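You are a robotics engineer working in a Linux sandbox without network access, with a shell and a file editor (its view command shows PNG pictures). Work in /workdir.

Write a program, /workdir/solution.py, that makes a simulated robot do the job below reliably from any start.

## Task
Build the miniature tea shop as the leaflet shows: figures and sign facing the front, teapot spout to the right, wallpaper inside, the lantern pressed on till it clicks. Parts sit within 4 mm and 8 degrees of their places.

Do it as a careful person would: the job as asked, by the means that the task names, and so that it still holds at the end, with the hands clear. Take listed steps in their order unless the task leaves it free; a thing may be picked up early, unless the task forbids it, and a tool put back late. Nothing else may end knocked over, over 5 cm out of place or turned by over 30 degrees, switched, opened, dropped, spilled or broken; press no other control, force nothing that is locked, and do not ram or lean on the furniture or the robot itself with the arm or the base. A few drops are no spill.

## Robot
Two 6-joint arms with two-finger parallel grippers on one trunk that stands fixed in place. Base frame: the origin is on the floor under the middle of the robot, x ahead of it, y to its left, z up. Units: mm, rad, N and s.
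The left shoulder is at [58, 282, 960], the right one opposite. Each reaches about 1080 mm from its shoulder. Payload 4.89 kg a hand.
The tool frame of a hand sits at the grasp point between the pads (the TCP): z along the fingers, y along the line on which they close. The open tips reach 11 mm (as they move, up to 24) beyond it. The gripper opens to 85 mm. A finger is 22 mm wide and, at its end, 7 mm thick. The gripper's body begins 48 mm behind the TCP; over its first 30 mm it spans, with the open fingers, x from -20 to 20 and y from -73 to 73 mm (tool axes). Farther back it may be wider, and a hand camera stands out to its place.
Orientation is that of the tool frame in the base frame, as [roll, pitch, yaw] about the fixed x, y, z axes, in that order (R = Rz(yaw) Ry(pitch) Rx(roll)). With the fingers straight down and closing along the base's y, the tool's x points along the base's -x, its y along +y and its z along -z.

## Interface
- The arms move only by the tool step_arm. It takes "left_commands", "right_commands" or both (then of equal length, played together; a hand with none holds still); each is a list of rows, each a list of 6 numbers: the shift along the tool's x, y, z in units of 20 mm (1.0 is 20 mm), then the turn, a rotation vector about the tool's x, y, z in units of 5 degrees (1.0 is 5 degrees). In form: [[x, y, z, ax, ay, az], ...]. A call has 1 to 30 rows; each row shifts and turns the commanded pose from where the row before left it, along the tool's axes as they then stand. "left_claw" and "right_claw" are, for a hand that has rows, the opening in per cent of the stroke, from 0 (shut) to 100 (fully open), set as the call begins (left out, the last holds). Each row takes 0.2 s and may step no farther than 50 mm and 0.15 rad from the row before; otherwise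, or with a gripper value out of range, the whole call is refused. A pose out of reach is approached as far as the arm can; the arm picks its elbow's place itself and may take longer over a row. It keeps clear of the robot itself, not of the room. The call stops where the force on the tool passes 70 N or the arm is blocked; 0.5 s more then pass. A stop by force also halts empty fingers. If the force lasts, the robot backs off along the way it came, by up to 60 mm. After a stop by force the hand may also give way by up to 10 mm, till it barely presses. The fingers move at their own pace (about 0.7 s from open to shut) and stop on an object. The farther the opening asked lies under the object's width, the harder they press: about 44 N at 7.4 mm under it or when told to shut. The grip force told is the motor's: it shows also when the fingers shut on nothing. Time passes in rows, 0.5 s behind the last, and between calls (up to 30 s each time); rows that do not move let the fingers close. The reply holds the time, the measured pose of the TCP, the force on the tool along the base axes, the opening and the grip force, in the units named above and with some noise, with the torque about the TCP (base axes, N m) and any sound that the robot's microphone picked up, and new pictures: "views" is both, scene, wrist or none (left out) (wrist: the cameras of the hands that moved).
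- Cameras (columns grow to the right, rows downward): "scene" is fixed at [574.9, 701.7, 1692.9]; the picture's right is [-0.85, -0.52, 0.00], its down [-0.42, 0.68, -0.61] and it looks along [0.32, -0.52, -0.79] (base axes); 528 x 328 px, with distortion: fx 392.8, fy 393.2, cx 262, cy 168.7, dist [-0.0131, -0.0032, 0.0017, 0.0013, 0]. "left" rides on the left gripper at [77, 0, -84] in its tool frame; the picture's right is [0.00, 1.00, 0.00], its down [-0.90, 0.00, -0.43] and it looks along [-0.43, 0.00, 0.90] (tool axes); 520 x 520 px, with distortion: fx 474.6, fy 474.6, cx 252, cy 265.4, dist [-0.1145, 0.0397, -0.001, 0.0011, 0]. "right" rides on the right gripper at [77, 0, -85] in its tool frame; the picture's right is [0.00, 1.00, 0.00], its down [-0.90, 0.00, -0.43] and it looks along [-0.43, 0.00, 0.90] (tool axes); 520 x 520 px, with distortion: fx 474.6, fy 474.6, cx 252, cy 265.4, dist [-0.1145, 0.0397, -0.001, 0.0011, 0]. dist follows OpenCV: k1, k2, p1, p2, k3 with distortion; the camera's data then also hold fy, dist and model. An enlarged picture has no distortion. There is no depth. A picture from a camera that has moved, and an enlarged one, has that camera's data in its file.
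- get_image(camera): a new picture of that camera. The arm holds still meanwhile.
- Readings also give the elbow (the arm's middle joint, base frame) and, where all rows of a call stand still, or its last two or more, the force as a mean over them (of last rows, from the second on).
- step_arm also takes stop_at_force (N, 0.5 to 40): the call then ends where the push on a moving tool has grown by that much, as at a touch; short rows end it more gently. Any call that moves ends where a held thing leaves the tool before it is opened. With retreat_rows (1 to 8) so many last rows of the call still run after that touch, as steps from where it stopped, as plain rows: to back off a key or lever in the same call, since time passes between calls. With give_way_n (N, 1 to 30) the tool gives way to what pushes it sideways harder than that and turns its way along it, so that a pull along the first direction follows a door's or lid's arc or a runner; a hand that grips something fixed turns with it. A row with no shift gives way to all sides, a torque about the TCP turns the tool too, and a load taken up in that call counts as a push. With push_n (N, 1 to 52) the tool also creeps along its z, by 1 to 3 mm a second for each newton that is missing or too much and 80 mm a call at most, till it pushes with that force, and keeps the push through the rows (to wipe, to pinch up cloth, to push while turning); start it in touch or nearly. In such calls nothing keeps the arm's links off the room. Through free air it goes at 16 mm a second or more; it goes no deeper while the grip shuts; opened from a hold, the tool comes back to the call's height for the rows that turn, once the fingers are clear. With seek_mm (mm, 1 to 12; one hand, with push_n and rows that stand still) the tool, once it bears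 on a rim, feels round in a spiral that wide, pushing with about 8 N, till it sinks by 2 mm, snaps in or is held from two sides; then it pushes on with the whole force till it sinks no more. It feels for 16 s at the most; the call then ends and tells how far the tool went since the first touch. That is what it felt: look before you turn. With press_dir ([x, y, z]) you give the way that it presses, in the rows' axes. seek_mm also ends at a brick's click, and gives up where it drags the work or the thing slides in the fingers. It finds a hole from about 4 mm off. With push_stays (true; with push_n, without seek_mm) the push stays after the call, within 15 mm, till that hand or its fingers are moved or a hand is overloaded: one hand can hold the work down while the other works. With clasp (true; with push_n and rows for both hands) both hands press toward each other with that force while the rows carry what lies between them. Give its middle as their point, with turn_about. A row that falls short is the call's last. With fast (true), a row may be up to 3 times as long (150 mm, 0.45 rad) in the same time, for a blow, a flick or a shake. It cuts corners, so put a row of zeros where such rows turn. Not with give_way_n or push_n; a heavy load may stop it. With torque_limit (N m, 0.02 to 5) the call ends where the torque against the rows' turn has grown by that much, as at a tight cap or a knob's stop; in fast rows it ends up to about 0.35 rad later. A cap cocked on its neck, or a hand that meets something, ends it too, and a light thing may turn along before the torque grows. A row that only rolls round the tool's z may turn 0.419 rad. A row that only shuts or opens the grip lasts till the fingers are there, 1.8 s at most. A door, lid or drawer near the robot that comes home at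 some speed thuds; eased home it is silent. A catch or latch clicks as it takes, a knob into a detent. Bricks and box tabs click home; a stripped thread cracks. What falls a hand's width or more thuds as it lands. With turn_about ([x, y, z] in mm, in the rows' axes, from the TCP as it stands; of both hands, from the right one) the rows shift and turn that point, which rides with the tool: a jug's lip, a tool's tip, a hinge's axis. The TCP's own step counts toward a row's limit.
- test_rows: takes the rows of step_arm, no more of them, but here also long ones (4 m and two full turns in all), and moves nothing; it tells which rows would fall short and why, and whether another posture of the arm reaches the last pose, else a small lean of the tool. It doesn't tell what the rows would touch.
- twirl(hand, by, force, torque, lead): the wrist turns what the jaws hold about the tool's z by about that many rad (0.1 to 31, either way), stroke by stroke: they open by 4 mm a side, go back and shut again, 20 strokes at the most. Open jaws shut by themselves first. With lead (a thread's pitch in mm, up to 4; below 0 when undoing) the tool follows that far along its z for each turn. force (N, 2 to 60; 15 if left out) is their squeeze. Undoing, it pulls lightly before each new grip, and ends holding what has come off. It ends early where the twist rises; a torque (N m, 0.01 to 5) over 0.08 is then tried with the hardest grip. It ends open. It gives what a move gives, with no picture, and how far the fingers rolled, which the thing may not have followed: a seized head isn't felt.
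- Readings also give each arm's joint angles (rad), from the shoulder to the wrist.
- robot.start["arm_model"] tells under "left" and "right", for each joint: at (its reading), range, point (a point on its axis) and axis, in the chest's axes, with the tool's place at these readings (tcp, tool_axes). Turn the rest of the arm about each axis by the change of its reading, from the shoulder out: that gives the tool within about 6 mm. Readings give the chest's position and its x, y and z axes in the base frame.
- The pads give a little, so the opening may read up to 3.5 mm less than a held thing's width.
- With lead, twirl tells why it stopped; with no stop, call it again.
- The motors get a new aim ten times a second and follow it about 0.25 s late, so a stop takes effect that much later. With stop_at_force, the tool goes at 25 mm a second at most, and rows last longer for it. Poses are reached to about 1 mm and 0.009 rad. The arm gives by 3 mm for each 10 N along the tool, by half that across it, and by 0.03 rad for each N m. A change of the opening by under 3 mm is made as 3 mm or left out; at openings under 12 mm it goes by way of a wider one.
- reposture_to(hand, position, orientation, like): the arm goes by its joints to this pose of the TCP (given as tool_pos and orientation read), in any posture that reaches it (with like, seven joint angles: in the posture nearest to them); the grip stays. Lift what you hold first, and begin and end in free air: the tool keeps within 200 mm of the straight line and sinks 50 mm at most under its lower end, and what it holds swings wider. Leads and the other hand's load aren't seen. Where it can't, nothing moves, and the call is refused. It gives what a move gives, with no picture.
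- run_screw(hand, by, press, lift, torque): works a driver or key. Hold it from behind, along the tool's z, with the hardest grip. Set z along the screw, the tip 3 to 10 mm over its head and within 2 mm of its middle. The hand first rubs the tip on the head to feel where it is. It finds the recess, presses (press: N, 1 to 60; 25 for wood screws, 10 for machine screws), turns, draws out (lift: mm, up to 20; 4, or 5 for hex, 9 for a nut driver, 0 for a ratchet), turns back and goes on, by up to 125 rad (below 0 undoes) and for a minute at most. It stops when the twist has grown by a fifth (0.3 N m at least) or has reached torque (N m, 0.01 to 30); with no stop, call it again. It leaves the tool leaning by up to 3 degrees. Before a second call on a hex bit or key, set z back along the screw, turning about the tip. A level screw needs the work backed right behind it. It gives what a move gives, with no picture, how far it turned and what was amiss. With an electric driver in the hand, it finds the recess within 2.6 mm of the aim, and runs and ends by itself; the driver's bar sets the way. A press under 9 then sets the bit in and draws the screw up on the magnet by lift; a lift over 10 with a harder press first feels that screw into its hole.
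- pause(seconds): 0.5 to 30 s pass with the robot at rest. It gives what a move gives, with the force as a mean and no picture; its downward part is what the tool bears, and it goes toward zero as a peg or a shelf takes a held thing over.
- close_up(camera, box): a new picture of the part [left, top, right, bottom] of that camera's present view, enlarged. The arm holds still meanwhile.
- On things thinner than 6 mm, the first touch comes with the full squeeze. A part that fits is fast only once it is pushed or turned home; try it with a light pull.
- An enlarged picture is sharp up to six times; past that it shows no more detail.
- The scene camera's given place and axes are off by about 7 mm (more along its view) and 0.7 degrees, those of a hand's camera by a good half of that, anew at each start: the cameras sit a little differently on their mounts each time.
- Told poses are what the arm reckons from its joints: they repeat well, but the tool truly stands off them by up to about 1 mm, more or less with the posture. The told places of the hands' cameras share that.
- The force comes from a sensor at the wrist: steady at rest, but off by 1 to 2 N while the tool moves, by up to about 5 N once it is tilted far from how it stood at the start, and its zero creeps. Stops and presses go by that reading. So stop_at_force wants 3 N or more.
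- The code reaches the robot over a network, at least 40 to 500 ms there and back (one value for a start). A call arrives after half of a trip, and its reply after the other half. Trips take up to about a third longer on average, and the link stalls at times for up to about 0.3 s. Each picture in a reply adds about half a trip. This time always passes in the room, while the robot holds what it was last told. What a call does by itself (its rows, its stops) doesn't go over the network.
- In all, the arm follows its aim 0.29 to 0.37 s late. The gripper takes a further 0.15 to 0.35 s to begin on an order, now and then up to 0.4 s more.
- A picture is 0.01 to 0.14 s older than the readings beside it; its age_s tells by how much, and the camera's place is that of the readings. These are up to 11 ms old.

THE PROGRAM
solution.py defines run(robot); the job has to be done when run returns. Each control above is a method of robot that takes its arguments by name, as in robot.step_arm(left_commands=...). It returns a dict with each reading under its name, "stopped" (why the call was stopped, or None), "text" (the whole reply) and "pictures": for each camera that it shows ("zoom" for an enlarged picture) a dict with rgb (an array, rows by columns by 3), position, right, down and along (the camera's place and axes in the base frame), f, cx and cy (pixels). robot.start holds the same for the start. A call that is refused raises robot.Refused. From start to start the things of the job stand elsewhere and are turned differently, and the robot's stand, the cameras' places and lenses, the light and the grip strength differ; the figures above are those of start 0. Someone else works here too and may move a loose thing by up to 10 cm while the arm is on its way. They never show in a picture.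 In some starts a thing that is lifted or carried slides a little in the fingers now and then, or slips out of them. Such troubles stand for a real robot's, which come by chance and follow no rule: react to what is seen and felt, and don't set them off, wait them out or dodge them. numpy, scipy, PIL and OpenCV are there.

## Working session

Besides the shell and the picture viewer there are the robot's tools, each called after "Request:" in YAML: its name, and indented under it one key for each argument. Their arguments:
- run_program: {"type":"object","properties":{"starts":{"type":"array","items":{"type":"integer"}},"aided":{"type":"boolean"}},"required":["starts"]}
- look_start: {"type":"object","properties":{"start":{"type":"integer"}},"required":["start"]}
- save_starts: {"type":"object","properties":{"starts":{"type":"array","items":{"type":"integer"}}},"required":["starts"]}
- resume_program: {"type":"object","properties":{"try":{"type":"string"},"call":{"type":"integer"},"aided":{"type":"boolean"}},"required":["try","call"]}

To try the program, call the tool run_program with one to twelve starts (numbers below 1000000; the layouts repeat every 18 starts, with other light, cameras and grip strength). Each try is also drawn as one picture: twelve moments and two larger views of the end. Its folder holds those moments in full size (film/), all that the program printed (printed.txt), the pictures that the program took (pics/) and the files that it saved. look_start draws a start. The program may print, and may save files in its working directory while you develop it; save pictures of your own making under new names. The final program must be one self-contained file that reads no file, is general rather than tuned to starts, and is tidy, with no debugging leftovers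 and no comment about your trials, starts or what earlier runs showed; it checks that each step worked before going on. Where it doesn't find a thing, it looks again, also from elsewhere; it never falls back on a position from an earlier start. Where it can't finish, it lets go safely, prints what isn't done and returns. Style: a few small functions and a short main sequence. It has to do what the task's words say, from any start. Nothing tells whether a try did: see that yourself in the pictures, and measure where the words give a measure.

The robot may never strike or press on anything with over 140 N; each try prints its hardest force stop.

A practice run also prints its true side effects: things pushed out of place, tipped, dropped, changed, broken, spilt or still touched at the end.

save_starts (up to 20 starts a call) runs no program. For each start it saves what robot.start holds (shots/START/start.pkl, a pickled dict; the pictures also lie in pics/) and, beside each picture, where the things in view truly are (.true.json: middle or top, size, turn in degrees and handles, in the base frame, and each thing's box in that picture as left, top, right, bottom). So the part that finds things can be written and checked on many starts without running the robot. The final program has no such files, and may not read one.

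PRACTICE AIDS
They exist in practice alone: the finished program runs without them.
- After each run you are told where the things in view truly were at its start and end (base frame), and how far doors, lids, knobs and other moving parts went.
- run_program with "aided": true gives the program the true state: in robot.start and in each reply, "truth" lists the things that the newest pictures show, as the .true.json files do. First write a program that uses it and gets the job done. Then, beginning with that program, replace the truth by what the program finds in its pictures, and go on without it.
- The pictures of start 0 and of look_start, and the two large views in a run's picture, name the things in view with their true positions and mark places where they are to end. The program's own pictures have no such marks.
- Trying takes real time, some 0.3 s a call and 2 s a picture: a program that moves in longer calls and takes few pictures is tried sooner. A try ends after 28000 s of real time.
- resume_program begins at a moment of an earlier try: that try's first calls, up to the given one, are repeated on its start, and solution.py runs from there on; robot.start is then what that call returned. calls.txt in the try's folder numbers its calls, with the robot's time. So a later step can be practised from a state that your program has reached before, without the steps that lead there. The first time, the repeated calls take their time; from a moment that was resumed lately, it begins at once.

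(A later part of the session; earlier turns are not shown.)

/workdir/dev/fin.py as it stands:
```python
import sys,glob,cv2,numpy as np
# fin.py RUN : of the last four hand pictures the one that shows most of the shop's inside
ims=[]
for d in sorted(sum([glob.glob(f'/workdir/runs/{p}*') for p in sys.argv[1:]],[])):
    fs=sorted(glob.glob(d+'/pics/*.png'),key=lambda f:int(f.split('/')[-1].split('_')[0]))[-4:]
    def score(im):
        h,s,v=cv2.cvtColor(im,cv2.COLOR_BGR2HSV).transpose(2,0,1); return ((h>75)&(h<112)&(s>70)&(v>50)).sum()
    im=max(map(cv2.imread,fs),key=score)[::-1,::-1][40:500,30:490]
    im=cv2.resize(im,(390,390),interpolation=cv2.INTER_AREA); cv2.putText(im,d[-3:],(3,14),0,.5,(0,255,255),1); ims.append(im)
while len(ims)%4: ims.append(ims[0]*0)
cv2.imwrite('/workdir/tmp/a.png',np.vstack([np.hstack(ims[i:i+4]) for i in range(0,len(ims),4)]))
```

Request:
run_program:
  starts: [228,229,230,231,232,233,234,235,236,237,238,239]

```text
start 228: the program ran to its end; ended at 2043 s after 746 calls; force stops 0; side effects: none; picture: runs/039_start228/film.png
truly, at the start (base frame, mm): miniature shop floor middle [903.0, 55.0, 755.0], turned -175.0 degrees; miniature dresser middle [738.0, -434.0, 776.0], turned 26.0 degrees; miniature counter middle [973.0, -154.0, 760.0], turned -99.0 degrees; miniature tea urn middle [647.0, 38.0, 767.0], turned -13.0 degrees; miniature teapot middle [959.0, -251.0, 753.0], turned 140.0 degrees; miniature cake middle [893.0, -293.0, 749.0], turned -73.0 degrees; miniature table middle [807.0, -187.0, 758.0], turned 28.0 degrees; miniature stool middle [701.0, 39.0, 753.0], turned 74.0 degrees; miniature stool middle [810.0, -420.0, 753.0], turned 68.0 degrees; miniature plant pot middle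 [818.0, -88.0, 760.0], turned -93.0 degrees; miniature bush middle [911.0, -106.0, 762.0], turned -111.0 degrees; miniature lamp post middle [797.0, -355.0, 777.0], turned -83.0 degrees; small cat figure middle [669.0, -144.0, 769.0], turned -89.0 degrees; small frog figure middle [681.0, -200.0, 768.0], turned -90.0 degrees; small rabbit figure middle [650.0, -291.0, 775.0], turned -79.0 degrees; long miniature wall middle [948.0, 400.0, 813.0], turned -99.0 degrees
truly, at the end (base frame, mm): miniature shop floor middle [788.0, 52.0, 755.0], turned -175.0 degrees; miniature dresser middle [869.0, 3.0, 798.0], turned -175.0 degrees; miniature counter middle [788.0, 46.0, 782.0], turned -177.0 degrees; miniature tea urn middle [712.0, -9.0, 789.0], turned 171.0 degrees; miniature teapot middle [825.0, 48.0, 806.0], turned -175.0 degrees; miniature cake middle [750.0, 44.0, 802.0], turned 111.0 degrees; miniature table middle [844.0, 117.0, 780.0], turned -148.0 degrees; miniature stool middle [799.0, 113.0, 775.0], turned -101.0 degrees; miniature stool middle [890.0, 120.0, 775.0], turned -70.0 degrees; miniature plant pot middle [730.0, 112.0, 782.0], turned 92.0 degrees; miniature bush middle [731.0, 111.0, 815.0], turned -62.0 degrees; miniature lamp post middle [671.0, 107.0, 799.0], turned 102.0 degrees; small cat figure middle [792.0, 0.0, 791.0], turned -175.0 degrees; small frog figure middle [890.0, 120.0, 808.0], turned -177.0 degrees; small rabbit figure middle [798.0, 113.0, 815.0], turned -176.0 degrees; long miniature wall middle [794.0, -30.0, 811.0], turned -175.0 degrees

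start 229: the program ran to its end; ended at 1790 s after 686 calls; force stops 0; side effects: none; picture: runs/039_start229/film.png
truly, at the start (base frame, mm): miniature shop floor middle [857.0, 111.0, 755.0], turned -85.0 degrees; miniature dresser middle [980.0, -302.0, 776.0], turned 123.0 degrees; miniature counter middle [937.0, -82.0, 760.0], turned -176.0 degrees; miniature tea urn middle [805.0, -209.0, 767.0], turned -108.0 degrees; miniature teapot middle [864.0, -141.0, 753.0], turned -94.0 degrees; miniature cake middle [842.0, -433.0, 749.0], turned 69.0 degrees; miniature table middle [1005.0, -162.0, 758.0], turned -85.0 degrees; miniature stool middle [670.0, 49.0, 753.0], turned 25.0 degrees; miniature stool middle [870.0, -350.0, 753.0], turned 172.0 degrees; miniature plant pot middle [730.0, -103.0, 760.0], turned -115.0 degrees; miniature bush middle [715.0, -327.0, 762.0], turned -65.0 degrees; miniature lamp post middle [933.0, -219.0, 777.0], turned 1.0 degrees; small cat figure middle [720.0, -172.0, 769.0], turned -73.0 degrees; small frog figure middle [670.0, -113.0, 768.0], turned -171.0 degrees; small rabbit figure middle [685.0, -254.0, 775.0], turned -170.0 degrees; long miniature wall middle [909.0, 456.0, 813.0], turned -74.0 degrees
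truly, at the end (base frame, mm): miniature shop floor middle [783.0, 85.0, 755.0], turned -86.0 degrees; miniature counter middle [789.0, 85.0, 782.0], turned -86.0 degrees; miniature teapot middle [787.0, 124.0, 806.0], turned -85.0 degrees; miniature cake middle [792.0, 48.0, 802.0], turned -16.0 degrees; miniature table middle [718.0, 142.0, 780.0], turned -16.0 degrees; miniature stool middle [722.0, 96.0, 775.0], turned -61.0 degrees; miniature stool middle [715.0, 188.0, 775.0], turned 86.0 degrees; miniature plant pot middle [723.0, 28.0, 782.0], turned 159.0 degrees; miniature bush middle [723.0, 28.0, 815.0], turned -157.0 degrees; miniature lamp post middle [728.0, -31.0, 799.0], turned 150.0 degrees; small frog figure middle [715.0, 188.0, 808.0], turned -87.0 degrees; small rabbit figure middle [722.0, 96.0, 815.0], turned -87.0 degrees; long miniature wall middle [865.0, 91.0, 811.0], turned -86.0 degrees; short miniature wall middle [816.0, 214.0, 816.0], turned 4.0 degrees; short miniature wall middle [834.0, -38.0, 816.0], turned -176.0 degrees; striped awning middle [825.0, 88.0, 879.0], turned -86.0 degrees

start 230: the program ran to its end; ended at 2299 s after 795 calls; force stops 0; side effects: none; picture: runs/039_start230/film.png
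truly, at the start (base frame, mm): miniature shop floor middle [818.0, 94.0, 755.0], turned 96.0 degrees; miniature dresser middle [933.0, -306.0, 776.0], turned 46.0 degrees; miniature counter middle [992.0, -185.0, 760.0], turned -167.0 degrees; miniature tea urn middle [965.0, -90.0, 767.0], turned 106.0 degrees; miniature teapot middle [835.0, -213.0, 753.0], turned -113.0 degrees; miniature cake middle [833.0, -377.0, 749.0], turned 146.0 degrees; miniature table middle [1010.0, -310.0, 758.0], turned -117.0 degrees; miniature stool middle [649.0, 76.0, 753.0], turned -119.0 degrees; miniature stool middle [941.0, -367.0, 753.0], turned -3.0 degrees; miniature plant pot middle [805.0, -114.0, 760.0], turned -99.0 degrees; miniature bush middle [730.0, -311.0, 762.0], turned -152.0 degrees; miniature lamp post middle [762.0, -384.0, 777.0], turned -10.0 degrees; small cat figure middle [669.0, -85.0, 769.0], turned -73.0 degrees; small frog figure middle [687.0, -192.0, 768.0], turned -71.0 degrees; small rabbit figure middle [761.0, -184.0, 775.0], turned -117.0 degrees; long miniature wall middle [994.0, 439.0, 813.0], turned -83.0 degrees
truly, at the end (base frame, mm): miniature shop floor middle [780.0, 67.0, 755.0], turned 96.0 degrees; miniature dresser middle [733.0, -17.0, 798.0], turned 96.0 degrees; miniature counter middle [773.0, 66.0, 782.0], turned 97.0 degrees; miniature teapot middle [777.0, 28.0, 806.0], turned 96.0 degrees; miniature cake middle [769.0, 104.0, 802.0], turned -118.0 degrees; miniature table middle [845.0, 12.0, 780.0], turned -140.0 degrees; miniature stool middle [841.0, 57.0, 775.0], turned -18.0 degrees; miniature plant pot middle [838.0, 125.0, 782.0], turned -94.0 degrees; miniature bush middle [838.0, 125.0, 815.0], turned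 74.0 degrees; miniature lamp post middle [831.0, 184.0, 799.0], turned -179.0 degrees; small cat figure middle [728.0, 61.0, 791.0], turned 96.0 degrees; small frog figure middle [851.0, -35.0, 808.0], turned 98.0 degrees; small rabbit figure middle [841.0, 57.0, 815.0], turned 96.0 degrees; long miniature wall middle [698.0, 58.0, 811.0], turned 96.0 degrees; short miniature wall middle [751.0, -63.0, 816.0], turned -174.0 degrees; short miniature wall middle [725.0, 187.0, 816.0], turned 6.0 degrees
Mishap: the teapot does not sit right.

start 231: the program ran to its end; ended at 1915 s after 755 calls; force stops 0; side effects: none; picture: runs/039_start231/film.png
truly, at the start (base frame, mm): miniature shop floor middle [876.0, 155.0, 755.0], turned -89.0 degrees; miniature dresser middle [1000.0, -32.0, 776.0], turned -148.0 degrees; miniature counter middle [983.0, -134.0, 760.0], turned 1.0 degrees; miniature tea urn middle [1067.0, 250.0, 767.0], turned 123.0 degrees; miniature teapot middle [837.0, -153.0, 753.0], turned -102.0 degrees; miniature cake middle [983.0, -226.0, 749.0], turned -135.0 degrees; miniature table middle [805.0, -282.0, 758.0], turned -125.0 degrees; miniature stool middle [1038.0, -242.0, 753.0], turned -55.0 degrees; miniature stool middle [672.0, 100.0, 753.0], turned 92.0 degrees; miniature plant pot middle [848.0, -68.0, 760.0], turned -83.0 degrees; miniature bush middle [775.0, -91.0, 762.0], turned 67.0 degrees; miniature lamp post middle [874.0, -283.0, 777.0], turned 4.0 degrees; small cat figure middle [697.0, 17.0, 769.0], turned -91.0 degrees; small frog figure middle [664.0, -45.0, 768.0], turned -65.0 degrees; small rabbit figure middle [674.0, -233.0, 775.0], turned -86.0 degrees; long miniature wall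 middle [933.0, 522.0, 813.0], turned -78.0 degrees
truly, at the end (base frame, mm): miniature shop floor middle [806.0, 111.0, 755.0], turned -75.0 degrees; miniature counter middle [811.0, 113.0, 782.0], turned 105.0 degrees; miniature teapot middle [801.0, 149.0, 806.0], turned -74.0 degrees; miniature cake middle [821.0, 76.0, 802.0], turned -180.0 degrees; miniature table middle [731.0, 154.0, 780.0], turned 160.0 degrees; miniature stool middle [720.0, 199.0, 775.0], turned 31.0 degrees; miniature stool middle [744.0, 110.0, 775.0], turned 17.0 degrees; miniature plant pot middle [757.0, 43.0, 782.0], turned -157.0 degrees; miniature bush middle [758.0, 44.0, 815.0], turned -31.0 degrees; miniature lamp post middle [774.0, -14.0, 799.0], turned -70.0 degrees; small frog figure middle [719.0, 199.0, 808.0], turned -75.0 degrees; small rabbit figure middle [744.0, 110.0, 815.0], turned -75.0 degrees; long miniature wall middle [885.0, 132.0, 811.0], turned -75.0 degrees; short miniature wall middle [813.0, 243.0, 816.0], turned 15.0 degrees; short miniature wall middle [880.0, 0.0, 816.0], turned -165.0 degrees; striped awning middle [846.0, 122.0, 879.0], turned 105.0 degrees

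start 232: the program ran to its end; ended at 2419 s after 879 calls; force stops 0; side effects: none; picture: runs/039_start232/film.png
truly, at the start (base frame, mm): miniature shop floor middle [858.0, 55.0, 755.0], turned -29.0 degrees; miniature dresser middle [765.0, -415.0, 776.0], turned -15.0 degrees; miniature counter middle [983.0, -269.0, 760.0], turned -89.0 degrees; miniature tea urn middle [633.0, -47.0, 767.0], turned -43.0 degrees; miniature teapot middle [912.0, -226.0, 753.0], turned 64.0 degrees; miniature cake middle [981.0, -387.0, 749.0], turned 69.0 degrees; miniature table middle [995.0, -143.0, 758.0], turned 18.0 degrees; miniature stool middle [896.0, -403.0, 753.0], turned -135.0 degrees; miniature stool middle [786.0, -328.0, 753.0], turned -78.0 degrees; miniature plant pot middle [841.0, -154.0, 760.0], turned -116.0 degrees; miniature bush middle [867.0, -486.0, 762.0], turned 17.0 degrees; miniature lamp post middle [845.0, -315.0, 777.0], turned 59.0 degrees; small cat figure middle [744.0, -223.0, 769.0], turned -62.0 degrees; small frog figure middle [681.0, -141.0, 768.0], turned 111.0 degrees; small rabbit figure middle [688.0, -292.0, 775.0], turned -79.0 degrees; long miniature wall middle [959.0, 371.0, 813.0], turned -87.0 degrees
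truly, at the end (base frame, mm): miniature shop floor middle [771.0, 98.0, 755.0], turned -1.0 degrees; miniature dresser middle [694.0, 155.0, 798.0], turned -1.0 degrees; miniature counter middle [772.0, 104.0, 782.0], turned 179.0 degrees; miniature tea urn middle [852.0, 151.0, 789.0], turned -45.0 degrees; miniature teapot middle [734.0, 106.0, 806.0], turned -1.0 degrees; miniature cake middle [809.0, 104.0, 802.0], turned 97.0 degrees; miniature table middle [708.0, 39.0, 780.0], turned 172.0 degrees; miniature stool middle [663.0, 41.0, 775.0], turned -142.0 degrees; miniature stool middle [754.0, 39.0, 775.0], turned -75.0 degrees; miniature plant pot middle [823.0, 33.0, 782.0], turned -117.0 degrees; miniature bush middle [822.0, 33.0, 815.0], turned 146.0 degrees; miniature lamp post middle [882.0, 32.0, 799.0], turned -82.0 degrees; small cat figure middle [773.0, 150.0, 791.0], turned 0.0 degrees; small frog figure middle [663.0, 41.0, 808.0], turned -3.0 degrees; small rabbit figure middle [754.0, 39.0, 815.0], turned -2.0 degrees; long miniature wall middle [773.0, 180.0, 811.0], turned -1.0 degrees
Mishap: the right hand was stopped on its way (stopped in row 30 (right hand): the held thing left the tool; the commanded pose is now the measured one).

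start 233: the program ran to its end; ended at 1917 s after 728 calls; force stops 0; side effects: none; picture: runs/039_start233/film.png
truly, at the start (base frame, mm): miniature shop floor middle [827.0, 21.0, 755.0], turned -12.0 degrees; miniature dresser middle [910.0, -367.0, 776.0], turned 105.0 degrees; miniature counter middle [950.0, -209.0, 760.0], turned -85.0 degrees; miniature tea urn middle [633.0, -65.0, 767.0], turned -125.0 degrees; miniature teapot middle [754.0, -167.0, 753.0], turned -103.0 degrees; miniature cake middle [1033.0, -251.0, 749.0], turned -153.0 degrees; miniature table middle [1037.0, -94.0, 758.0], turned 117.0 degrees; miniature stool middle [646.0, -369.0, 753.0], turned 169.0 degrees; miniature stool middle [798.0, -306.0, 753.0], turned -78.0 degrees; miniature plant pot middle [833.0, -176.0, 760.0], turned -108.0 degrees; miniature bush middle [630.0, 64.0, 762.0], turned 107.0 degrees; miniature lamp post middle [701.0, -449.0, 777.0], turned -35.0 degrees; small cat figure middle [794.0, -253.0, 769.0], turned -69.0 degrees; small frog figure middle [695.0, -214.0, 768.0], turned -77.0 degrees; small rabbit figure middle [656.0, -294.0, 775.0], turned 172.0 degrees; long miniature wall middle [980.0, 357.0, 813.0], turned -112.0 degrees
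truly, at the end (base frame, mm): miniature shop floor middle [759.0, 66.0, 755.0], turned 2.0 degrees; miniature dresser middle [680.0, 118.0, 798.0], turned 2.0 degrees; miniature counter middle [759.0, 71.0, 782.0], turned 2.0 degrees; miniature tea urn middle [838.0, 123.0, 789.0], turned -172.0 degrees; miniature teapot middle [721.0, 70.0, 806.0], turned 2.0 degrees; miniature cake middle [797.0, 72.0, 802.0], turned 174.0 degrees; miniature table middle [699.0, 4.0, 780.0], turned -11.0 degrees; miniature stool middle [653.0, 2.0, 775.0], turned 171.0 degrees; miniature bush middle [813.0, 3.0, 815.0], turned 108.0 degrees; miniature lamp post middle [873.0, 4.0, 799.0], turned 136.0 degrees; small cat figure middle [757.0, 118.0, 791.0], turned 2.0 degrees; small frog figure middle [652.0, 2.0, 808.0], turned 1.0 degrees; small rabbit figure middle [746.0, 5.0, 815.0], turned 1.0 degrees; long miniature wall middle [757.0, 148.0, 811.0], turned 2.0 degrees; short miniature wall middle [632.0, 104.0, 816.0], turned 91.0 degrees; short miniature wall middle [884.0, 111.0, 816.0], turned -88.0 degrees

start 234: the program ran to its end; ended at 2471 s after 715 calls; force stops 0; side effects: none; picture: runs/039_start234/film.png
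truly, at the start (base frame, mm): miniature shop floor middle [908.0, 104.0, 755.0], turned -88.0 degrees; miniature dresser middle [1075.0, -378.0, 776.0], turned -174.0 degrees; miniature counter middle [1048.0, -241.0, 760.0], turned 111.0 degrees; miniature tea urn middle [807.0, -168.0, 767.0], turned 126.0 degrees; miniature teapot middle [817.0, -86.0, 753.0], turned -88.0 degrees; miniature cake middle [880.0, -304.0, 749.0], turned 0.0 degrees; miniature table middle [961.0, -322.0, 758.0], turned 159.0 degrees; miniature stool middle [697.0, 80.0, 753.0], turned 8.0 degrees; miniature stool middle [749.0, -43.0, 753.0], turned 151.0 degrees; miniature plant pot middle [760.0, -108.0, 760.0], turned -93.0 degrees; miniature bush middle [970.0, -137.0, 762.0], turned -139.0 degrees; miniature lamp post middle [780.0, -332.0, 777.0], turned -126.0 degrees; small cat figure middle [692.0, -22.0, 769.0], turned -93.0 degrees; small frog figure middle [722.0, -167.0, 768.0], turned 19.0 degrees; small rabbit figure middle [676.0, -278.0, 775.0], turned -70.0 degrees; long miniature wall middle [1005.0, 434.0, 813.0], turned -103.0 degrees
truly, at the end (base frame, mm): miniature shop floor middle [746.0, 147.0, 755.0], turned -87.0 degrees; miniature dresser middle [798.0, 228.0, 798.0], turned -87.0 degrees; miniature counter middle [1063.0, -236.0, 760.0], turned 104.0 degrees; miniature tea urn middle [805.0, 70.0, 789.0], turned 39.0 degrees; miniature teapot middle [817.0, -86.0, 753.0], turned -88.0 degrees; miniature cake middle [880.0, -304.0, 749.0], turned 0.0 degrees; miniature table middle [961.0, -322.0, 758.0], turned 159.0 degrees; miniature stool middle [764.0, 359.0, 753.0], turned 8.0 degrees; miniature stool middle [749.0, -43.0, 753.0], turned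 151.0 degrees; miniature plant pot middle [760.0, -108.0, 760.0], turned -93.0 degrees; miniature bush middle [970.0, -137.0, 762.0], turned -139.0 degrees; miniature lamp post middle [780.0, -332.0, 777.0], turned -126.0 degrees; small cat figure middle [798.0, 150.0, 791.0], turned -86.0 degrees; small frog figure middle [722.0, -167.0, 768.0], turned 19.0 degrees; small rabbit figure middle [676.0, -278.0, 775.0], turned -70.0 degrees; long miniature wall middle [1005.0, 434.0, 813.0], turned -103.0 degrees
Mishap: the fingers did not close on the counter.
Mishap: the fingers did not close on the counter.
Mishap: the fingers did not close on the counter.
Mishap: the fingers did not close on the counter.
Mishap: the fingers did not close on the counter.
Mishap: the fingers did not close on the counter.
Mishap: the fingers did not close on the counter.
Mishap: the fingers did not close on the counter.
Stopped: the fingers did not close on the counter. Not fitted: counter, cake, teapot, stool, table, stool, frog, rabbit, plant pot, lamp post, bush, lantern, awning, long wall, short wall, short wall, sign.

start 235: the program ran to its end; ended at 2217 s after 789 calls; force stops 0; side effects: none; picture: runs/039_start235/film.png
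truly, at the start (base frame, mm): miniature shop floor middle [864.0, -40.0, 755.0], turned -87.0 degrees; miniature dresser middle [978.0, -270.0, 776.0], turned -6.0 degrees; miniature counter middle [789.0, -408.0, 760.0], turned 88.0 degrees; miniature tea urn middle [669.0, -155.0, 767.0], turned 8.0 degrees; miniature teapot middle [830.0, -254.0, 753.0], turned -104.0 degrees; miniature cake middle [730.0, -289.0, 749.0], turned -94.0 degrees; miniature table middle [985.0, -381.0, 758.0], turned 101.0 degrees; miniature stool middle [903.0, -330.0, 753.0], turned -38.0 degrees; miniature stool middle [883.0, -530.0, 753.0], turned -144.0 degrees; miniature plant pot middle [765.0, -228.0, 760.0], turned 98.0 degrees; miniature bush middle [717.0, 52.0, 762.0], turned 6.0 degrees; miniature lamp post middle [914.0, -221.0, 777.0], turned 27.0 degrees; small cat figure middle [664.0, -228.0, 769.0], turned -72.0 degrees; small frog figure middle [668.0, -296.0, 768.0], turned -100.0 degrees; small rabbit figure middle [673.0, -411.0, 775.0], turned -68.0 degrees; long miniature wall middle [1029.0, 269.0, 813.0], turned -86.0 degrees
truly, at the end (base frame, mm): miniature shop floor middle [755.0, -40.0, 755.0], turned -87.0 degrees; miniature counter middle [760.0, -40.0, 782.0], turned -88.0 degrees; miniature teapot middle [759.0, -2.0, 806.0], turned -87.0 degrees; miniature cake middle [762.0, -79.0, 802.0], turned 179.0 degrees; miniature table middle [691.0, 19.0, 780.0], turned -133.0 degrees; miniature stool middle [694.0, -27.0, 775.0], turned -126.0 degrees; miniature stool middle [690.0, 64.0, 775.0], turned 129.0 degrees; miniature plant pot middle [694.0, -96.0, 782.0], turned 11.0 degrees; miniature bush middle [693.0, -96.0, 815.0], turned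 -80.0 degrees; miniature lamp post middle [697.0, -155.0, 799.0], turned -61.0 degrees; small frog figure middle [689.0, 64.0, 808.0], turned -89.0 degrees; small rabbit figure middle [694.0, -27.0, 815.0], turned -88.0 degrees; long miniature wall middle [836.0, -36.0, 811.0], turned -87.0 degrees; short miniature wall middle [790.0, 88.0, 816.0], turned 3.0 degrees; short miniature wall middle [803.0, -164.0, 816.0], turned -177.0 degrees; striped awning middle [797.0, -38.0, 879.0], turned -87.0 degrees
Mishap: the sign is not where it was.

start 236: the program ran to its end; ended at 2926 s after 945 calls; force stops 0; side effects: none; picture: runs/039_start236/film.png
truly, at the start (base frame, mm): miniature shop floor middle [820.0, 47.0, 755.0], turned -30.0 degrees; miniature dresser middle [664.0, -407.0, 776.0], turned 6.0 degrees; miniature counter middle [995.0, -298.0, 760.0], turned 78.0 degrees; miniature tea urn middle [903.0, -366.0, 767.0], turned 113.0 degrees; miniature teapot middle [926.0, -166.0, 753.0], turned -65.0 degrees; miniature cake middle [827.0, -453.0, 749.0], turned -62.0 degrees; miniature table middle [857.0, -157.0, 758.0], turned -60.0 degrees; miniature stool middle [818.0, -312.0, 753.0], turned -89.0 degrees; miniature stool middle [836.0, -239.0, 753.0], turned -71.0 degrees; miniature plant pot middle [756.0, -203.0, 760.0], turned -114.0 degrees; miniature bush middle [919.0, -296.0, 762.0], turned 67.0 degrees; miniature lamp post middle [758.0, -421.0, 777.0], turned 115.0 degrees; small cat figure middle [658.0, -149.0, 769.0], turned 58.0 degrees; small frog figure middle [674.0, -264.0, 768.0], turned -92.0 degrees; small rabbit figure middle [676.0, -345.0, 775.0], turned -133.0 degrees; long miniature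 wall middle [984.0, 417.0, 813.0], turned -80.0 degrees
truly, at the end (base frame, mm): miniature shop floor middle [792.0, 91.0, 755.0], turned -2.0 degrees; miniature dresser middle [716.0, 149.0, 798.0], turned -2.0 degrees; miniature counter middle [791.0, 97.0, 782.0], turned -3.0 degrees; miniature tea urn middle [874.0, 143.0, 789.0], turned -99.0 degrees; miniature teapot middle [753.0, 99.0, 806.0], turned -2.0 degrees; miniature cake middle [830.0, 96.0, 802.0], turned 120.0 degrees; miniature table middle [727.0, 34.0, 780.0], turned -62.0 degrees; miniature stool middle [681.0, 36.0, 775.0], turned -92.0 degrees; miniature bush middle [841.0, 26.0, 815.0], turned 134.0 degrees; miniature lamp post middle [900.0, 22.0, 799.0], turned -68.0 degrees; small cat figure middle [794.0, 143.0, 791.0], turned 0.0 degrees; small frog figure middle [681.0, 37.0, 808.0], turned -3.0 degrees; small rabbit figure middle [773.0, 33.0, 815.0], turned -3.0 degrees; long miniature wall middle [795.0, 173.0, 811.0], turned -2.0 degrees; short miniature wall middle [667.0, 138.0, 816.0], turned 88.0 degrees; short miniature wall middle [919.0, 128.0, 816.0], turned -92.0 degrees
Mishap: the left hand was stopped on its way (stopped in row 5 (left hand): the held thing left the tool; the commanded pose is now the measured one).
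Mishap: the sign slipped out of the fingers.

start 237: the program ran to its end; ended at 1992 s after 753 calls; force stops 0; side effects: none; picture: runs/039_start237/film.png
truly, at the start (base frame, mm): miniature shop floor middle [897.0, 149.0, 755.0], turned -91.0 degrees; miniature dresser middle [1085.0, -312.0, 776.0], turned -65.0 degrees; miniature counter middle [808.0, -151.0, 760.0], turned -119.0 degrees; miniature tea urn middle [700.0, 90.0, 767.0], turned -45.0 degrees; miniature teapot middle [875.0, -49.0, 753.0], turned -79.0 degrees; miniature cake middle [968.0, -187.0, 749.0], turned 153.0 degrees; miniature table middle [965.0, -77.0, 758.0], turned 126.0 degrees; miniature stool middle [671.0, 155.0, 753.0], turned 160.0 degrees; miniature stool middle [760.0, 114.0, 753.0], turned -140.0 degrees; miniature plant pot middle [821.0, -37.0, 760.0], turned -5.0 degrees; miniature bush middle [678.0, 29.0, 762.0], turned -93.0 degrees; miniature lamp post middle [936.0, -327.0, 777.0], turned -9.0 degrees; small cat figure middle [671.0, -47.0, 769.0], turned -55.0 degrees; small frog figure middle [674.0, -148.0, 768.0], turned -88.0 degrees; small rabbit figure middle [759.0, -309.0, 775.0], turned -119.0 degrees; long miniature wall middle [986.0, 473.0, 813.0], turned -92.0 degrees
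truly, at the end (base frame, mm): miniature shop floor middle [829.0, 133.0, 755.0], turned -91.0 degrees; miniature counter middle [835.0, 133.0, 782.0], turned -91.0 degrees; miniature tea urn middle [882.0, 52.0, 789.0], turned 44.0 degrees; miniature teapot middle [836.0, 172.0, 806.0], turned -91.0 degrees; miniature cake middle [834.0, 96.0, 802.0], turned 172.0 degrees; miniature table middle [769.0, 196.0, 780.0], turned -171.0 degrees; miniature stool middle [770.0, 242.0, 775.0], turned 69.0 degrees; miniature stool middle [768.0, 150.0, 775.0], turned 130.0 degrees; miniature plant pot middle [764.0, 82.0, 782.0], turned -151.0 degrees; miniature bush middle [765.0, 82.0, 815.0], turned 176.0 degrees; miniature lamp post middle [763.0, 22.0, 799.0], turned -101.0 degrees; small cat figure middle [881.0, 132.0, 791.0], turned -91.0 degrees; small frog figure middle [770.0, 242.0, 808.0], turned -92.0 degrees; small rabbit figure middle [768.0, 150.0, 815.0], turned -91.0 degrees; long miniature wall middle [911.0, 132.0, 811.0], turned -91.0 degrees; short miniature wall middle [873.0, 258.0, 816.0], turned -1.0 degrees

start 238: the program ran to its end; ended at 2161 s after 779 calls; force stops 0; side effects: none; picture: runs/039_start238/film.png
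truly, at the start (base frame, mm): miniature shop floor middle [890.0, 60.0, 755.0], turned -87.0 degrees; miniature dresser middle [796.0, -271.0, 776.0], turned -94.0 degrees; miniature counter middle [1044.0, -175.0, 760.0], turned -98.0 degrees; miniature tea urn middle [725.0, 49.0, 767.0], turned 76.0 degrees; miniature teapot middle [869.0, -145.0, 753.0], turned -8.0 degrees; miniature cake middle [1034.0, 42.0, 749.0], turned -46.0 degrees; miniature table middle [739.0, -20.0, 758.0], turned 124.0 degrees; miniature stool middle [937.0, -154.0, 753.0], turned 16.0 degrees; miniature stool middle [784.0, -386.0, 753.0], turned -39.0 degrees; miniature plant pot middle [750.0, -94.0, 760.0], turned -86.0 degrees; miniature bush middle [659.0, -184.0, 762.0], turned -44.0 degrees; miniature lamp post middle [987.0, -342.0, 777.0], turned -163.0 degrees; small cat figure middle [651.0, -88.0, 769.0], turned 3.0 degrees; small frog figure middle [805.0, -172.0, 768.0], turned 4.0 degrees; small rabbit figure middle [694.0, -287.0, 775.0], turned -113.0 degrees; long miniature wall middle [979.0, 402.0, 813.0], turned -101.0 degrees
truly, at the end (base frame, mm): miniature shop floor middle [719.0, 117.0, 755.0], turned -87.0 degrees; miniature dresser middle [769.0, 197.0, 798.0], turned -87.0 degrees; miniature counter middle [725.0, 117.0, 782.0], turned 93.0 degrees; miniature tea urn middle [778.0, 40.0, 789.0], turned -10.0 degrees; miniature teapot middle [722.0, 155.0, 806.0], turned -87.0 degrees; miniature cake middle [727.0, 78.0, 802.0], turned 77.0 degrees; miniature table middle [655.0, 175.0, 780.0], turned 38.0 degrees; miniature stool middle [658.0, 129.0, 775.0], turned 150.0 degrees; miniature stool middle [653.0, 221.0, 775.0], turned -127.0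 degrees; miniature plant pot middle [658.0, 61.0, 782.0], turned -172.0 degrees; miniature bush middle [658.0, 61.0, 815.0], turned -131.0 degrees; miniature lamp post middle [662.0, 1.0, 799.0], turned -78.0 degrees; small cat figure middle [771.0, 120.0, 791.0], turned -87.0 degrees; small frog figure middle [652.0, 221.0, 808.0], turned -87.0 degrees; small rabbit figure middle [658.0, 128.0, 815.0], turned -87.0 degrees; long miniature wall middle [801.0, 121.0, 811.0], turned -87.0 degrees

start 239: the program ran to its end; ended at 2234 s after 907 calls; force stops 0; side effects: none; picture: runs/039_start239/film.png
truly, at the start (base frame, mm): miniature shop floor middle [919.0, 31.0, 755.0], turned -90.0 degrees; miniature dresser middle [988.0, -189.0, 776.0], turned 27.0 degrees; miniature counter middle [691.0, -52.0, 760.0], turned 155.0 degrees; miniature tea urn middle [876.0, -477.0, 767.0], turned -15.0 degrees; miniature teapot middle [884.0, -171.0, 753.0], turned 8.0 degrees; miniature cake middle [793.0, -108.0, 749.0], turned -90.0 degrees; miniature table middle [754.0, 122.0, 758.0], turned -38.0 degrees; miniature stool middle [776.0, -198.0, 753.0], turned 170.0 degrees; miniature stool middle [940.0, -243.0, 753.0], turned 101.0 degrees; miniature plant pot middle [825.0, -200.0, 760.0], turned -85.0 degrees; miniature bush middle [938.0, -300.0, 762.0], turned -14.0 degrees; miniature lamp post middle [721.0, -353.0, 777.0], turned 121.0 degrees; small cat figure middle [671.0, -144.0, 769.0], turned 164.0 degrees; small frog figure middle [663.0, -207.0, 768.0], turned 128.0 degrees; small rabbit figure middle [652.0, -297.0, 775.0], turned -89.0 degrees; long miniature wall middle [969.0, 406.0, 813.0], turned -78.0 degrees
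truly, at the end (base frame, mm): miniature shop floor middle [744.0, 48.0, 755.0], turned -89.0 degrees; miniature counter middle [750.0, 48.0, 782.0], turned -90.0 degrees; miniature tea urn middle [799.0, -32.0, 789.0], turned -104.0 degrees; miniature teapot middle [750.0, 86.0, 806.0], turned -90.0 degrees; miniature cake middle [750.0, 10.0, 802.0], turned -179.0 degrees; miniature table middle [683.0, 109.0, 780.0], turned -128.0 degrees; miniature stool middle [683.0, 63.0, 775.0], turned 81.0 degrees; miniature stool middle [683.0, 155.0, 775.0], turned -103.0 degrees; miniature plant pot middle [680.0, -5.0, 782.0], turned -174.0 degrees; miniature bush middle [680.0, -5.0, 815.0], turned -104.0 degrees; miniature lamp post middle [681.0, -65.0, 799.0], turned 32.0 degrees; small cat figure middle [795.0, 48.0, 791.0], turned -88.0 degrees; small frog figure middle [683.0, 155.0, 808.0], turned -91.0 degrees; small rabbit figure middle [684.0, 63.0, 815.0], turned -90.0 degrees; long miniature wall middle [826.0, 48.0, 811.0], turned -89.0 degrees; short miniature wall middle [785.0, 174.0, 816.0], turned 1.0 degrees
Mishap: the sign is not where it was.
```

```bash
cd /workdir; rm -rf src_c12; cp -r src src_c12; cp solution.py tmp/solution_039.py; cd dev; python fin.py 039
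```

```text
(no output)
```

View /workdir/tmp/a.png

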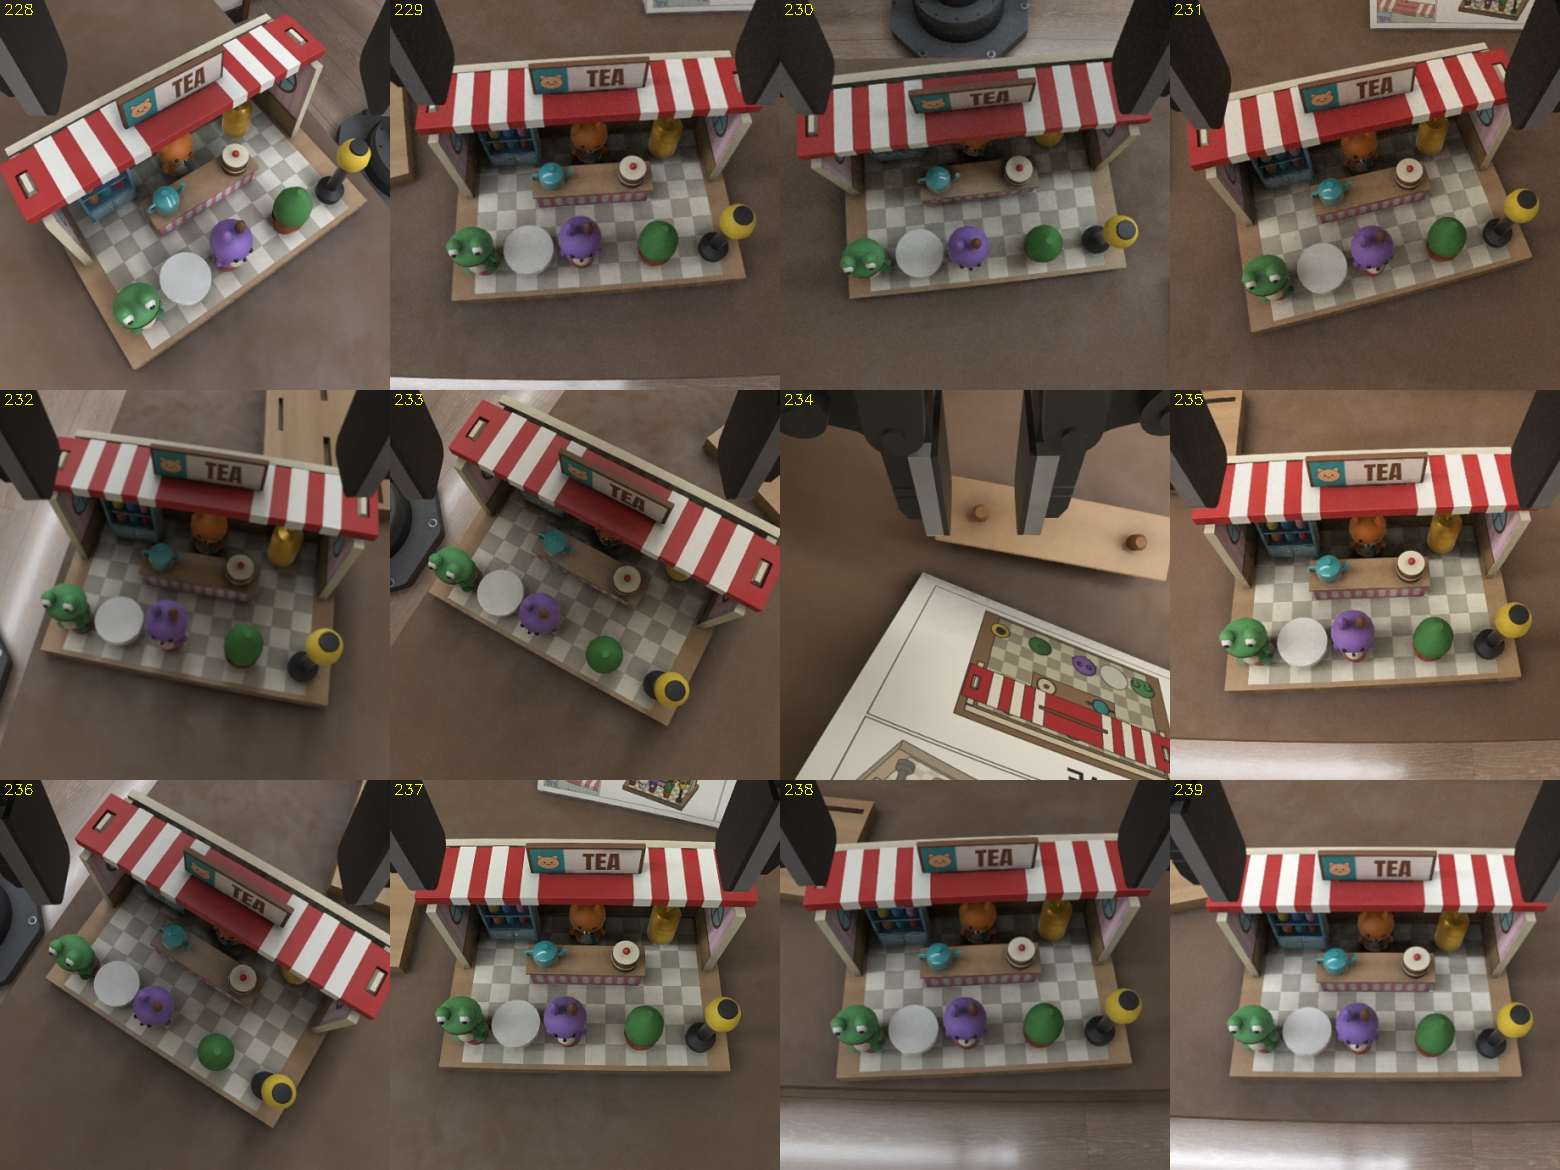

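```bash
cd /workdir; cat src/30_arm.py | sed -n 1,140p; ls runs/039_start234 runs/039_start234/pics | tail -5; tail -12 runs/039_start234/calls.txt; for d in runs/0*; do n=${d##*start}; if [ $((n%18)) = 0 ] && [ -f $d/log.txt ]; then echo $d; grep -A6 "seize counter" $d/log.txt | cut -c1-170 | head -8; fi; done
```

```text
# ---------------------------------------------------------------- arms

DOWN = place(pitch=180)
SHOULDER = np.array([60.0, 420.0, 960.0])  # where the left arm's first two axes meet
STROKE = 85.0
STILL = [0.0] * 6


def hand_pose(x, y, z, yaw, tilt, roll=0.0):
    """Fingers down and camera toward -x, then tilted about the closing line (tips toward +x), then turned."""
    return place(x, y, z, yaw, -tilt, roll) @ DOWN


def posture(side, poses):
    """For tool poses: the spare reach, the wrist's bend, the last joint's angle, the bearing, and the joints.

    These are the points where the arm's middle line bends, from the wrist back to the elbow.
    """
    mirror = np.array([1, side, 1])
    axes = poses[:, :3, :3] * mirror * mirror[:, None]
    wrist = poses[:, :3, 3] * mirror - SHOULDER - 242 * axes[:, :, 2]
    bearing = np.arctan2(wrist[:, 1], wrist[:, 0]) + np.arcsin(134 / np.hypot(wrist[:, 0], wrist[:, 1]).clip(134))
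    ahead = np.c_[np.cos(bearing), np.sin(bearing), 0 * bearing]
    link = np.cross(axes[:, :, 2], np.cross((0, 0, 1), ahead))
    bend = np.linalg.norm(link, axis=1)
    link /= bend[:, None]
    end = wrist - 100 * link
    roll = np.arctan2(-(link * axes[:, :, 1]).sum(1), -(link * axes[:, :, 0]).sum(1))
    forearm = (end * ahead).sum(1) + 1j * end[:, 2]  # its end, outward and upward in the arm's plane
    span = np.abs(forearm)
    elbow = 425 * forearm / span * np.exp(1j * np.arccos(((span ** 2 + 425 ** 2 - 392 ** 2) / 850 / span).clip(-1, 1)))
    joints = [wrist, end] + [np.c_[point.real[:, None] * ahead[:, :2], point.imag] for point in (forearm, elbow)]
    return 817 - span, bend, roll, bearing, (np.stack(joints, 1) + SHOULDER) * mirror


def underside(side, poses):
    """For tool poses: points on the lower side of the wrist and the forearm."""
    joints = posture(side, poses)[-1]
    line = np.vstack([np.linspace(joints[:, i], joints[:, i + 1], count) for i, count in enumerate((4, 5, 12))])
    shell = np.vstack([(0, 0, -60)] + [ring(radius, z, count=10) for radius, z in ((18, -57), (34, -48), (46, -32))])
    return (line.swapaxes(0, 1)[:, :, None] + shell).reshape(len(poses), -1, 3)


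class Arm:
    def __init__(self, robot, name):
        self.robot, self.name, self.side = robot, name, 1 if name == 'left' else -1
        self.eye, self.reply, self.base = Eye(), robot.start, SHOULDER[:2] * (1, self.side)
        self.aim, self.heard, self.tare = self.tool, [], 0.0
        self.swing = 640.0  # how far to its side the forearm may go, since the table may stand by a wall

    def reading(self, name):
        return np.array(self.reply[f'{self.name}_{name}'], float)

    @property
    def tool(self):
        roll, pitch, yaw = np.degrees(self.reading('orientation'))
        return place(*self.reading('tool_pos'), yaw, pitch, roll)

    @property
    def opening(self):
        return float(self.reading('opening'))

    def distance(self, pose):
        return np.linalg.norm((self.tool - pose)[:3, 3])

    def reaches(self, poses, spare, roll_limit):
        reach, bend, roll, _, joints = posture(self.side, poses)
        return ((reach > spare) & (reach < 600) & (bend > 0.35) & (np.abs(roll) < roll_limit)
                & (joints[:, 2, 1] * self.side < self.swing) & (joints[:, 2, 2] > TABLE + 115))

    def send(self, rows, opening=None, **options):
        """Plays the rows. Returns why they were stopped, or None."""
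        if opening is not None:
            options[f'{self.name}_claw'] = float(np.clip(100 * opening / STROKE, 0, 100))
        for first in range(0, len(rows), 30):
            try:
                self.reply = self.robot.step_arm(**{f'{self.name}_commands': rows[first:first + 30]}, **options)
            except self.robot.Refused as refusal:
                self.aim = self.tool
                raise Trouble(f'a move of the {self.name} hand was refused ({refusal})') from refusal
            self.heard += [line for line in self.reply['text'].splitlines() if 'heard' in line]
            if self.reply['stopped']:
                break
        return self.reply['stopped']

    def follow(self, poses, **options):
        poses = [self.aim] + list(poses)
        rows = [(untwist(inv(a) @ b) / (20, 20, 20, 5, 5, 5)).tolist() for a, b in zip(poses, poses[1:])]
        stopped = self.send(rows + [STILL], **options)
        astray = self.distance(poses[-1]) > 5 or np.linalg.norm(untwist(inv(self.tool) @ poses[-1])[3:]) > 1
        self.aim = self.tool if stopped or astray else poses[-1]
        return stopped

    def coordinates(self, pose):
        """The arguments of hand_pose, with the yaw counted as far round as the last joint has to turn."""
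        roll, pitch, yaw = Rotation.from_matrix((pose @ DOWN)[:3, :3]).as_euler('xyz', degrees=True)
        _, _, last, bearing, _ = posture(self.side, pose[None])
        about = self.side * np.degrees(last + bearing)[0]
        return np.r_[pose[:3, 3], about + wrap(yaw - about), -pitch, roll]

    def path(self, corners, step):
        """Poses along straight lines between poses, drawn in toward the shoulder where the reach ends."""
        corners, poses = [self.coordinates(corner) for corner in corners], []
        for a, b in zip(corners, corners[1:]):
            count = int(max(np.linalg.norm((b - a)[:3]) / step, np.linalg.norm((b - a)[3:]) / 7)) + 1
            poses += [hand_pose(*point) for point in np.linspace(a, b, count + 1)[1:]]
        poses = np.array(poses)
        for _ in range(3):
            inward = self.base - poses[:, :2, 3]
            lack = (3 - posture(self.side, poses)[0]).clip(0)
            poses[:, :2, 3] += inward * (lack / np.linalg.norm(inward, axis=1))[:, None]
        return poses

    def go(self, goal, step=30.0, **options):
        return self.follow(self.path([self.aim, goal], step), **options)

    def settle(self, goal, points=((0, 0, 0),), tolerance=0.6, tries=3):
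        """Nudges the hand until the points, given in the tool's frame, are as near as that to where they belong."""
        for _ in range(tries):
            if np.linalg.norm(apply(self.tool, points) - apply(goal, points), axis=1).max() < tolerance:
                break
            self.aim = goal @ twist(0.6 * untwist(inv(goal) @ self.tool))
            self.go(goal)

    def lift(self, height, **options):
        return self.go(backed(self.aim, height), **options)

    def press(self, force, **options):
        """Pushes straight down."""
        self.send([STILL] * 4, push_n=force, press_dir=(-self.aim[2, :3]).tolist(), **options)
        self.aim = self.tool

    def grip(self, opening):
        self.send([STILL] * 3, opening)

    def look(self):
        picture = self.robot.get_image(camera=self.name)['pictures'][self.name]
        return View(picture, self.eye, self.tool, self.opening)


760_right.png
762_right.json
762_right.png
765_right.json
765_right.png
704 2447.3 s step_arm
705 2450.0 s step_arm
706 2451.2 s step_arm
707 2452.5 s step_arm
708 2453.7 s step_arm
709 2455.6 s step_arm
710 2457.5 s step_arm
711 2459.2 s step_arm
712 2460.6 s step_arm
713 2462.7 s step_arm
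714 2469.7 s step_arm
715 2471.1 s step_arm
runs/019_start54
[202|518]  seize counter(1048.5,-239.8,740.0,111.5) Plan(7.4 right w8 yaw90 tilt-28 x38 ->(674.7,-196.5,740.0,135.0))
[206|534]     pic v053 right seize
[206|534]     refit counter(1047.9,-240.6,740.0,111.6) m0.36 d[-0.5  0.9  0.1]
[211|543]     ~ right {'right_claw': 0.0} pos [1029.4, -206.8, 798.5] F [-0.6, -0.3, -0.3] T [0.08, -0.1, -0.02] open 7.9 
[212|543]    pic v054 right take
[220|559]    lowered counter True [ 0.   0.3 -0.3 -0.2  0.2 -0.1]
[224|564]    pic v055 right confirm
--
runs/020_start72
runs/021_start72
[202|566]  seize counter(1047.1,-241.7,740.0,111.4) Plan(7.4 right w8 yaw90 tilt-28 x38 ->(675.1,-198.1,740.0,135.0))
[206|583]     pic v054 right seize
[206|583]     refit counter(1047.1,-240.2,740.0,111.3) m0.47 d[ 1.4 -0.6 -0.1]
[212|592]     ~ right {'right_claw': 0.0} pos [1028.9, -206.8, 801.0] F [-1.3, -1.3, 1.8] T [0.14, -0.14, 0.04] open 0.0 
[215|597]   !! TROUBLE the fingers did not close on the counter
[218|608] take_stock
[220|615]    pic v055 right overview
--
runs/027_start108
[220|682]  seize counter(1048.3,-240.9,740.0,111.6) Plan(7.4 right w8 yaw90 tilt-28 x38 ->(675.3,-196.7,740.0,135.0))
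[223|701]     pic v060 right seize
[223|701]     refit counter(1047.9,-240.9,740.0,111.6) m0.56 d[0.1 0.4 0. ]
[229|712]     ~ right {'right_claw': 0.0} pos [1029.7, -206.6, 799.0] F [0.2, 1.4, 1.2] T [-0.23, 0.12, -0.06] open 8.1 
[230|712]    pic v061 right take
[237|734]    ~ right {'stop_at_force': 6} pos [645.6, -173.3, 798.8] F [0.0, 1.0, 0.8] T [-0.18, -0.03, -0.05] open 8.1 stopped in row 6 (right hand): touch
[237|734]    lowered counter True [-0.5 -0.3 -0.1 -0.3  0.1 -0.1]
--
runs/029_start144
[223|604]  seize counter(1047.6,-240.6,740.0,111.6) Plan(7.4 right w8 yaw90 tilt-28 x38 ->(674.2,-196.5,740.0,135.0))
[226|621]     pic v060 right seize
[226|621]     refit counter(1047.7,-240.2,740.0,111.5) m0.54 d[ 0.3 -0.3 -0. ]
[230|628]     ~ right {'right_claw': 0.0} pos [1029.3, -206.7, 799.2] F [0.3, -0.3, 0.3] T [0.12, 0.06, 0.06] open 8.0 
[231|628]    pic v061 right take
[234|634]    ~ right {} pos [1020.4, -205.8, 949.3] F [0.6, -0.5, 0.5] T [0.06, 0.1, 0.07] open 0.0 stopped in row 5 (right hand): the held thing left the tool; cp is now
[238|639]  !! TROUBLE the right hand was stopped on its way (stopped in row 5 (right hand): the held thing left the tool; the commanded pose is now the measured one)
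--
runs/031_start180
[217|607]  seize counter(1048.1,-240.9,740.0,111.6) Plan(7.4 right w8 yaw90 tilt-28 x38 ->(674.5,-196.3,740.0,135.0))
[220|625]     pic v060 right seize
[220|625]     refit counter(1048.4,-240.4,740.0,111.5) m0.52 d[ 0.3 -0.5 -0.1]
[224|632]     ~ right {'right_claw': 0.0} pos [1030.3, -206.9, 799.3] F [0.3, 0.3, 0.0] T [-0.03, 0.04, 0.0] open 8.1 
[225|632]    pic v061 right take
[230|642]    ~ right {'right_claw': 0.0} pos [676.6, -176.5, 952.4] F [-0.2, 0.8, -0.1] T [-0.1, -0.04, -0.07] open 0.0 
[230|642]  INJECTED DROP counter (676.6,-176.5,952.4,43.2)
--
runs/035_start198
[239|726]  seize counter(1047.5,-241.1,740.0,111.3) Plan(7.4 right w8 yaw90 tilt-28 x38 ->(673.8,-198.0,740.0,135.0))
[242|743]     pic v067 right seize
[242|743]     refit counter(1047.9,-240.6,740.0,111.3) m0.49 d[ 0.4 -0.5 -0. ]
[246|751]     ~ right {'right_claw': 0.0} pos [1030.0, -206.7, 799.6] F [-1.7, 0.0, 1.0] T [0.01, -0.09, -0.03] open 8.0 
[247|751]    pic v068 right take
[248|754]    weight counter 1.0 calls 1
[251|763]    ~ right {'stop_at_force': 7} pos [644.3, -172.6, 901.1] F [-1.5, 0.2, 1.1] T [-0.09, -0.09, -0.07] open 0.0 heard: thud | stopped in row 6 (right hand): the 
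--
```

```bash
cd /workdir; cat runs/0[23]*/log.txt | grep -o "TROUBLE.*" | cut -c9-60 | sed 's/(stopped.*//' | sort | uniq -c | sort -rn | head -50; echo; cat runs/030*/printed.txt runs/039*/printed.txt | cut -c1-60 | sort | uniq -c | sort -rn; grep -h -A5 "seize floor" runs/03*/log.txt | grep -o "w[0-9]* yaw[-0-9]* tilt[-0-9]*\|open [0-9.]*" | paste - - | awk '{print $1,$3,$5}' | sort | uniq -c | tr '\n' ';' | tr -s ' '
```

```text
     41 the left hand was stopped on its way (injected drop)
     26 the right hand was stopped on its way (injected drop
     17 the short wall is not where it was
     14 the right hand was stopped on its way 
     13 the left hand was stopped on its way 
     13 the floor is not where it was
      9 the floor does not show well enough to check the cam
      6 there is no grip that brings the short wall to its s
      6 the long wall is not where it was
      6 not found: sign
      5 there is no way to stand the short wall up
      5 the fingers did not close on the floor
      5 the fingers did not close on the counter
      4 there is no way to move the cake
      4 the floor did not come along
      4 the counter slipped out of the fingers
      3 the urn is not where it was
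      3 the stool is not where it was
      3 the left hand did not get through
      3 the fingers did not close on the cake
      3 the awning slipped out of the fingers
      3 not found: lamp post, lantern
      3 not found: frog
      3 not found: cat, dresser
      2 there is no way to get at the long wall
      2 the fingers did not close on the table
      2 the cat is not where it was
      2 the bush is not where it was
      2 the bush does not go into its place
      2 not found: teapot, table, rabbit, lamp post, bush, l
      1 there is no way to get at the table
      1 there is no way to get at the short wall
      1 there is no way to get at the bush
      1 there is no grip that brings the long wall to its se
      1 the teapot is not where it should be
      1 the teapot does not sit right
      1 the table is not where it was put
      1 the sign slipped out of the fingers
      1 the sign is not where it was
      1 the short wall slipped out of the fingers
      1 the short wall is not where it was put
      1 the short wall does not stay upright
      1 the short wall does not sit right
      1 the rabbit is not where it was
      1 the long wall slipped out of the fingers
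      1 the lamp post is not where it should be
      1 the frog is not where it was
      1 the frog is jammed
      1 the fingers did not close on the lantern
      1 the fingers did not close on the bush

      8 Mishap: there is no grip that brings the long wall to its se
      8 Mishap: the fingers did not close on the counter.
      2 Mishap: the teapot does not sit right.
      2 Mishap: the sign is not where it was.
      1 Stopped: there is no grip that brings the long wall to its s
      1 Stopped: the fingers did not close on the counter. Not fitte
      1 Mishap: the sign slipped out of the fingers.
      1 Mishap: the right hand was stopped on its way (stopped in ro
      1 Mishap: the rack did not come along.
      1 Mishap: the left hand was stopped on its way (stopped in row
      1 Mishap: the floor is not where it was.
      1 Mishap: the fingers did not close on the floor.
      1 Mishap: the cat is not where it was.
 1 open ; 1 open w40 tilt-12; 1 open w40 tilt-20; 6 open w8 tilt-12; 8 open w8 tilt0; 1 w8 tilt-12 0.0; 2 w8 tilt-12 7.9; 2 w8 tilt-12 8.0; 2 w8 tilt-12 8.1; 1 w8 tilt-12 yaw90; 1 w8 tilt0 0.0; 1 w8 tilt0 7.9; 2 w8 tilt0 8.0; 5 w8 tilt0 8.1;
```

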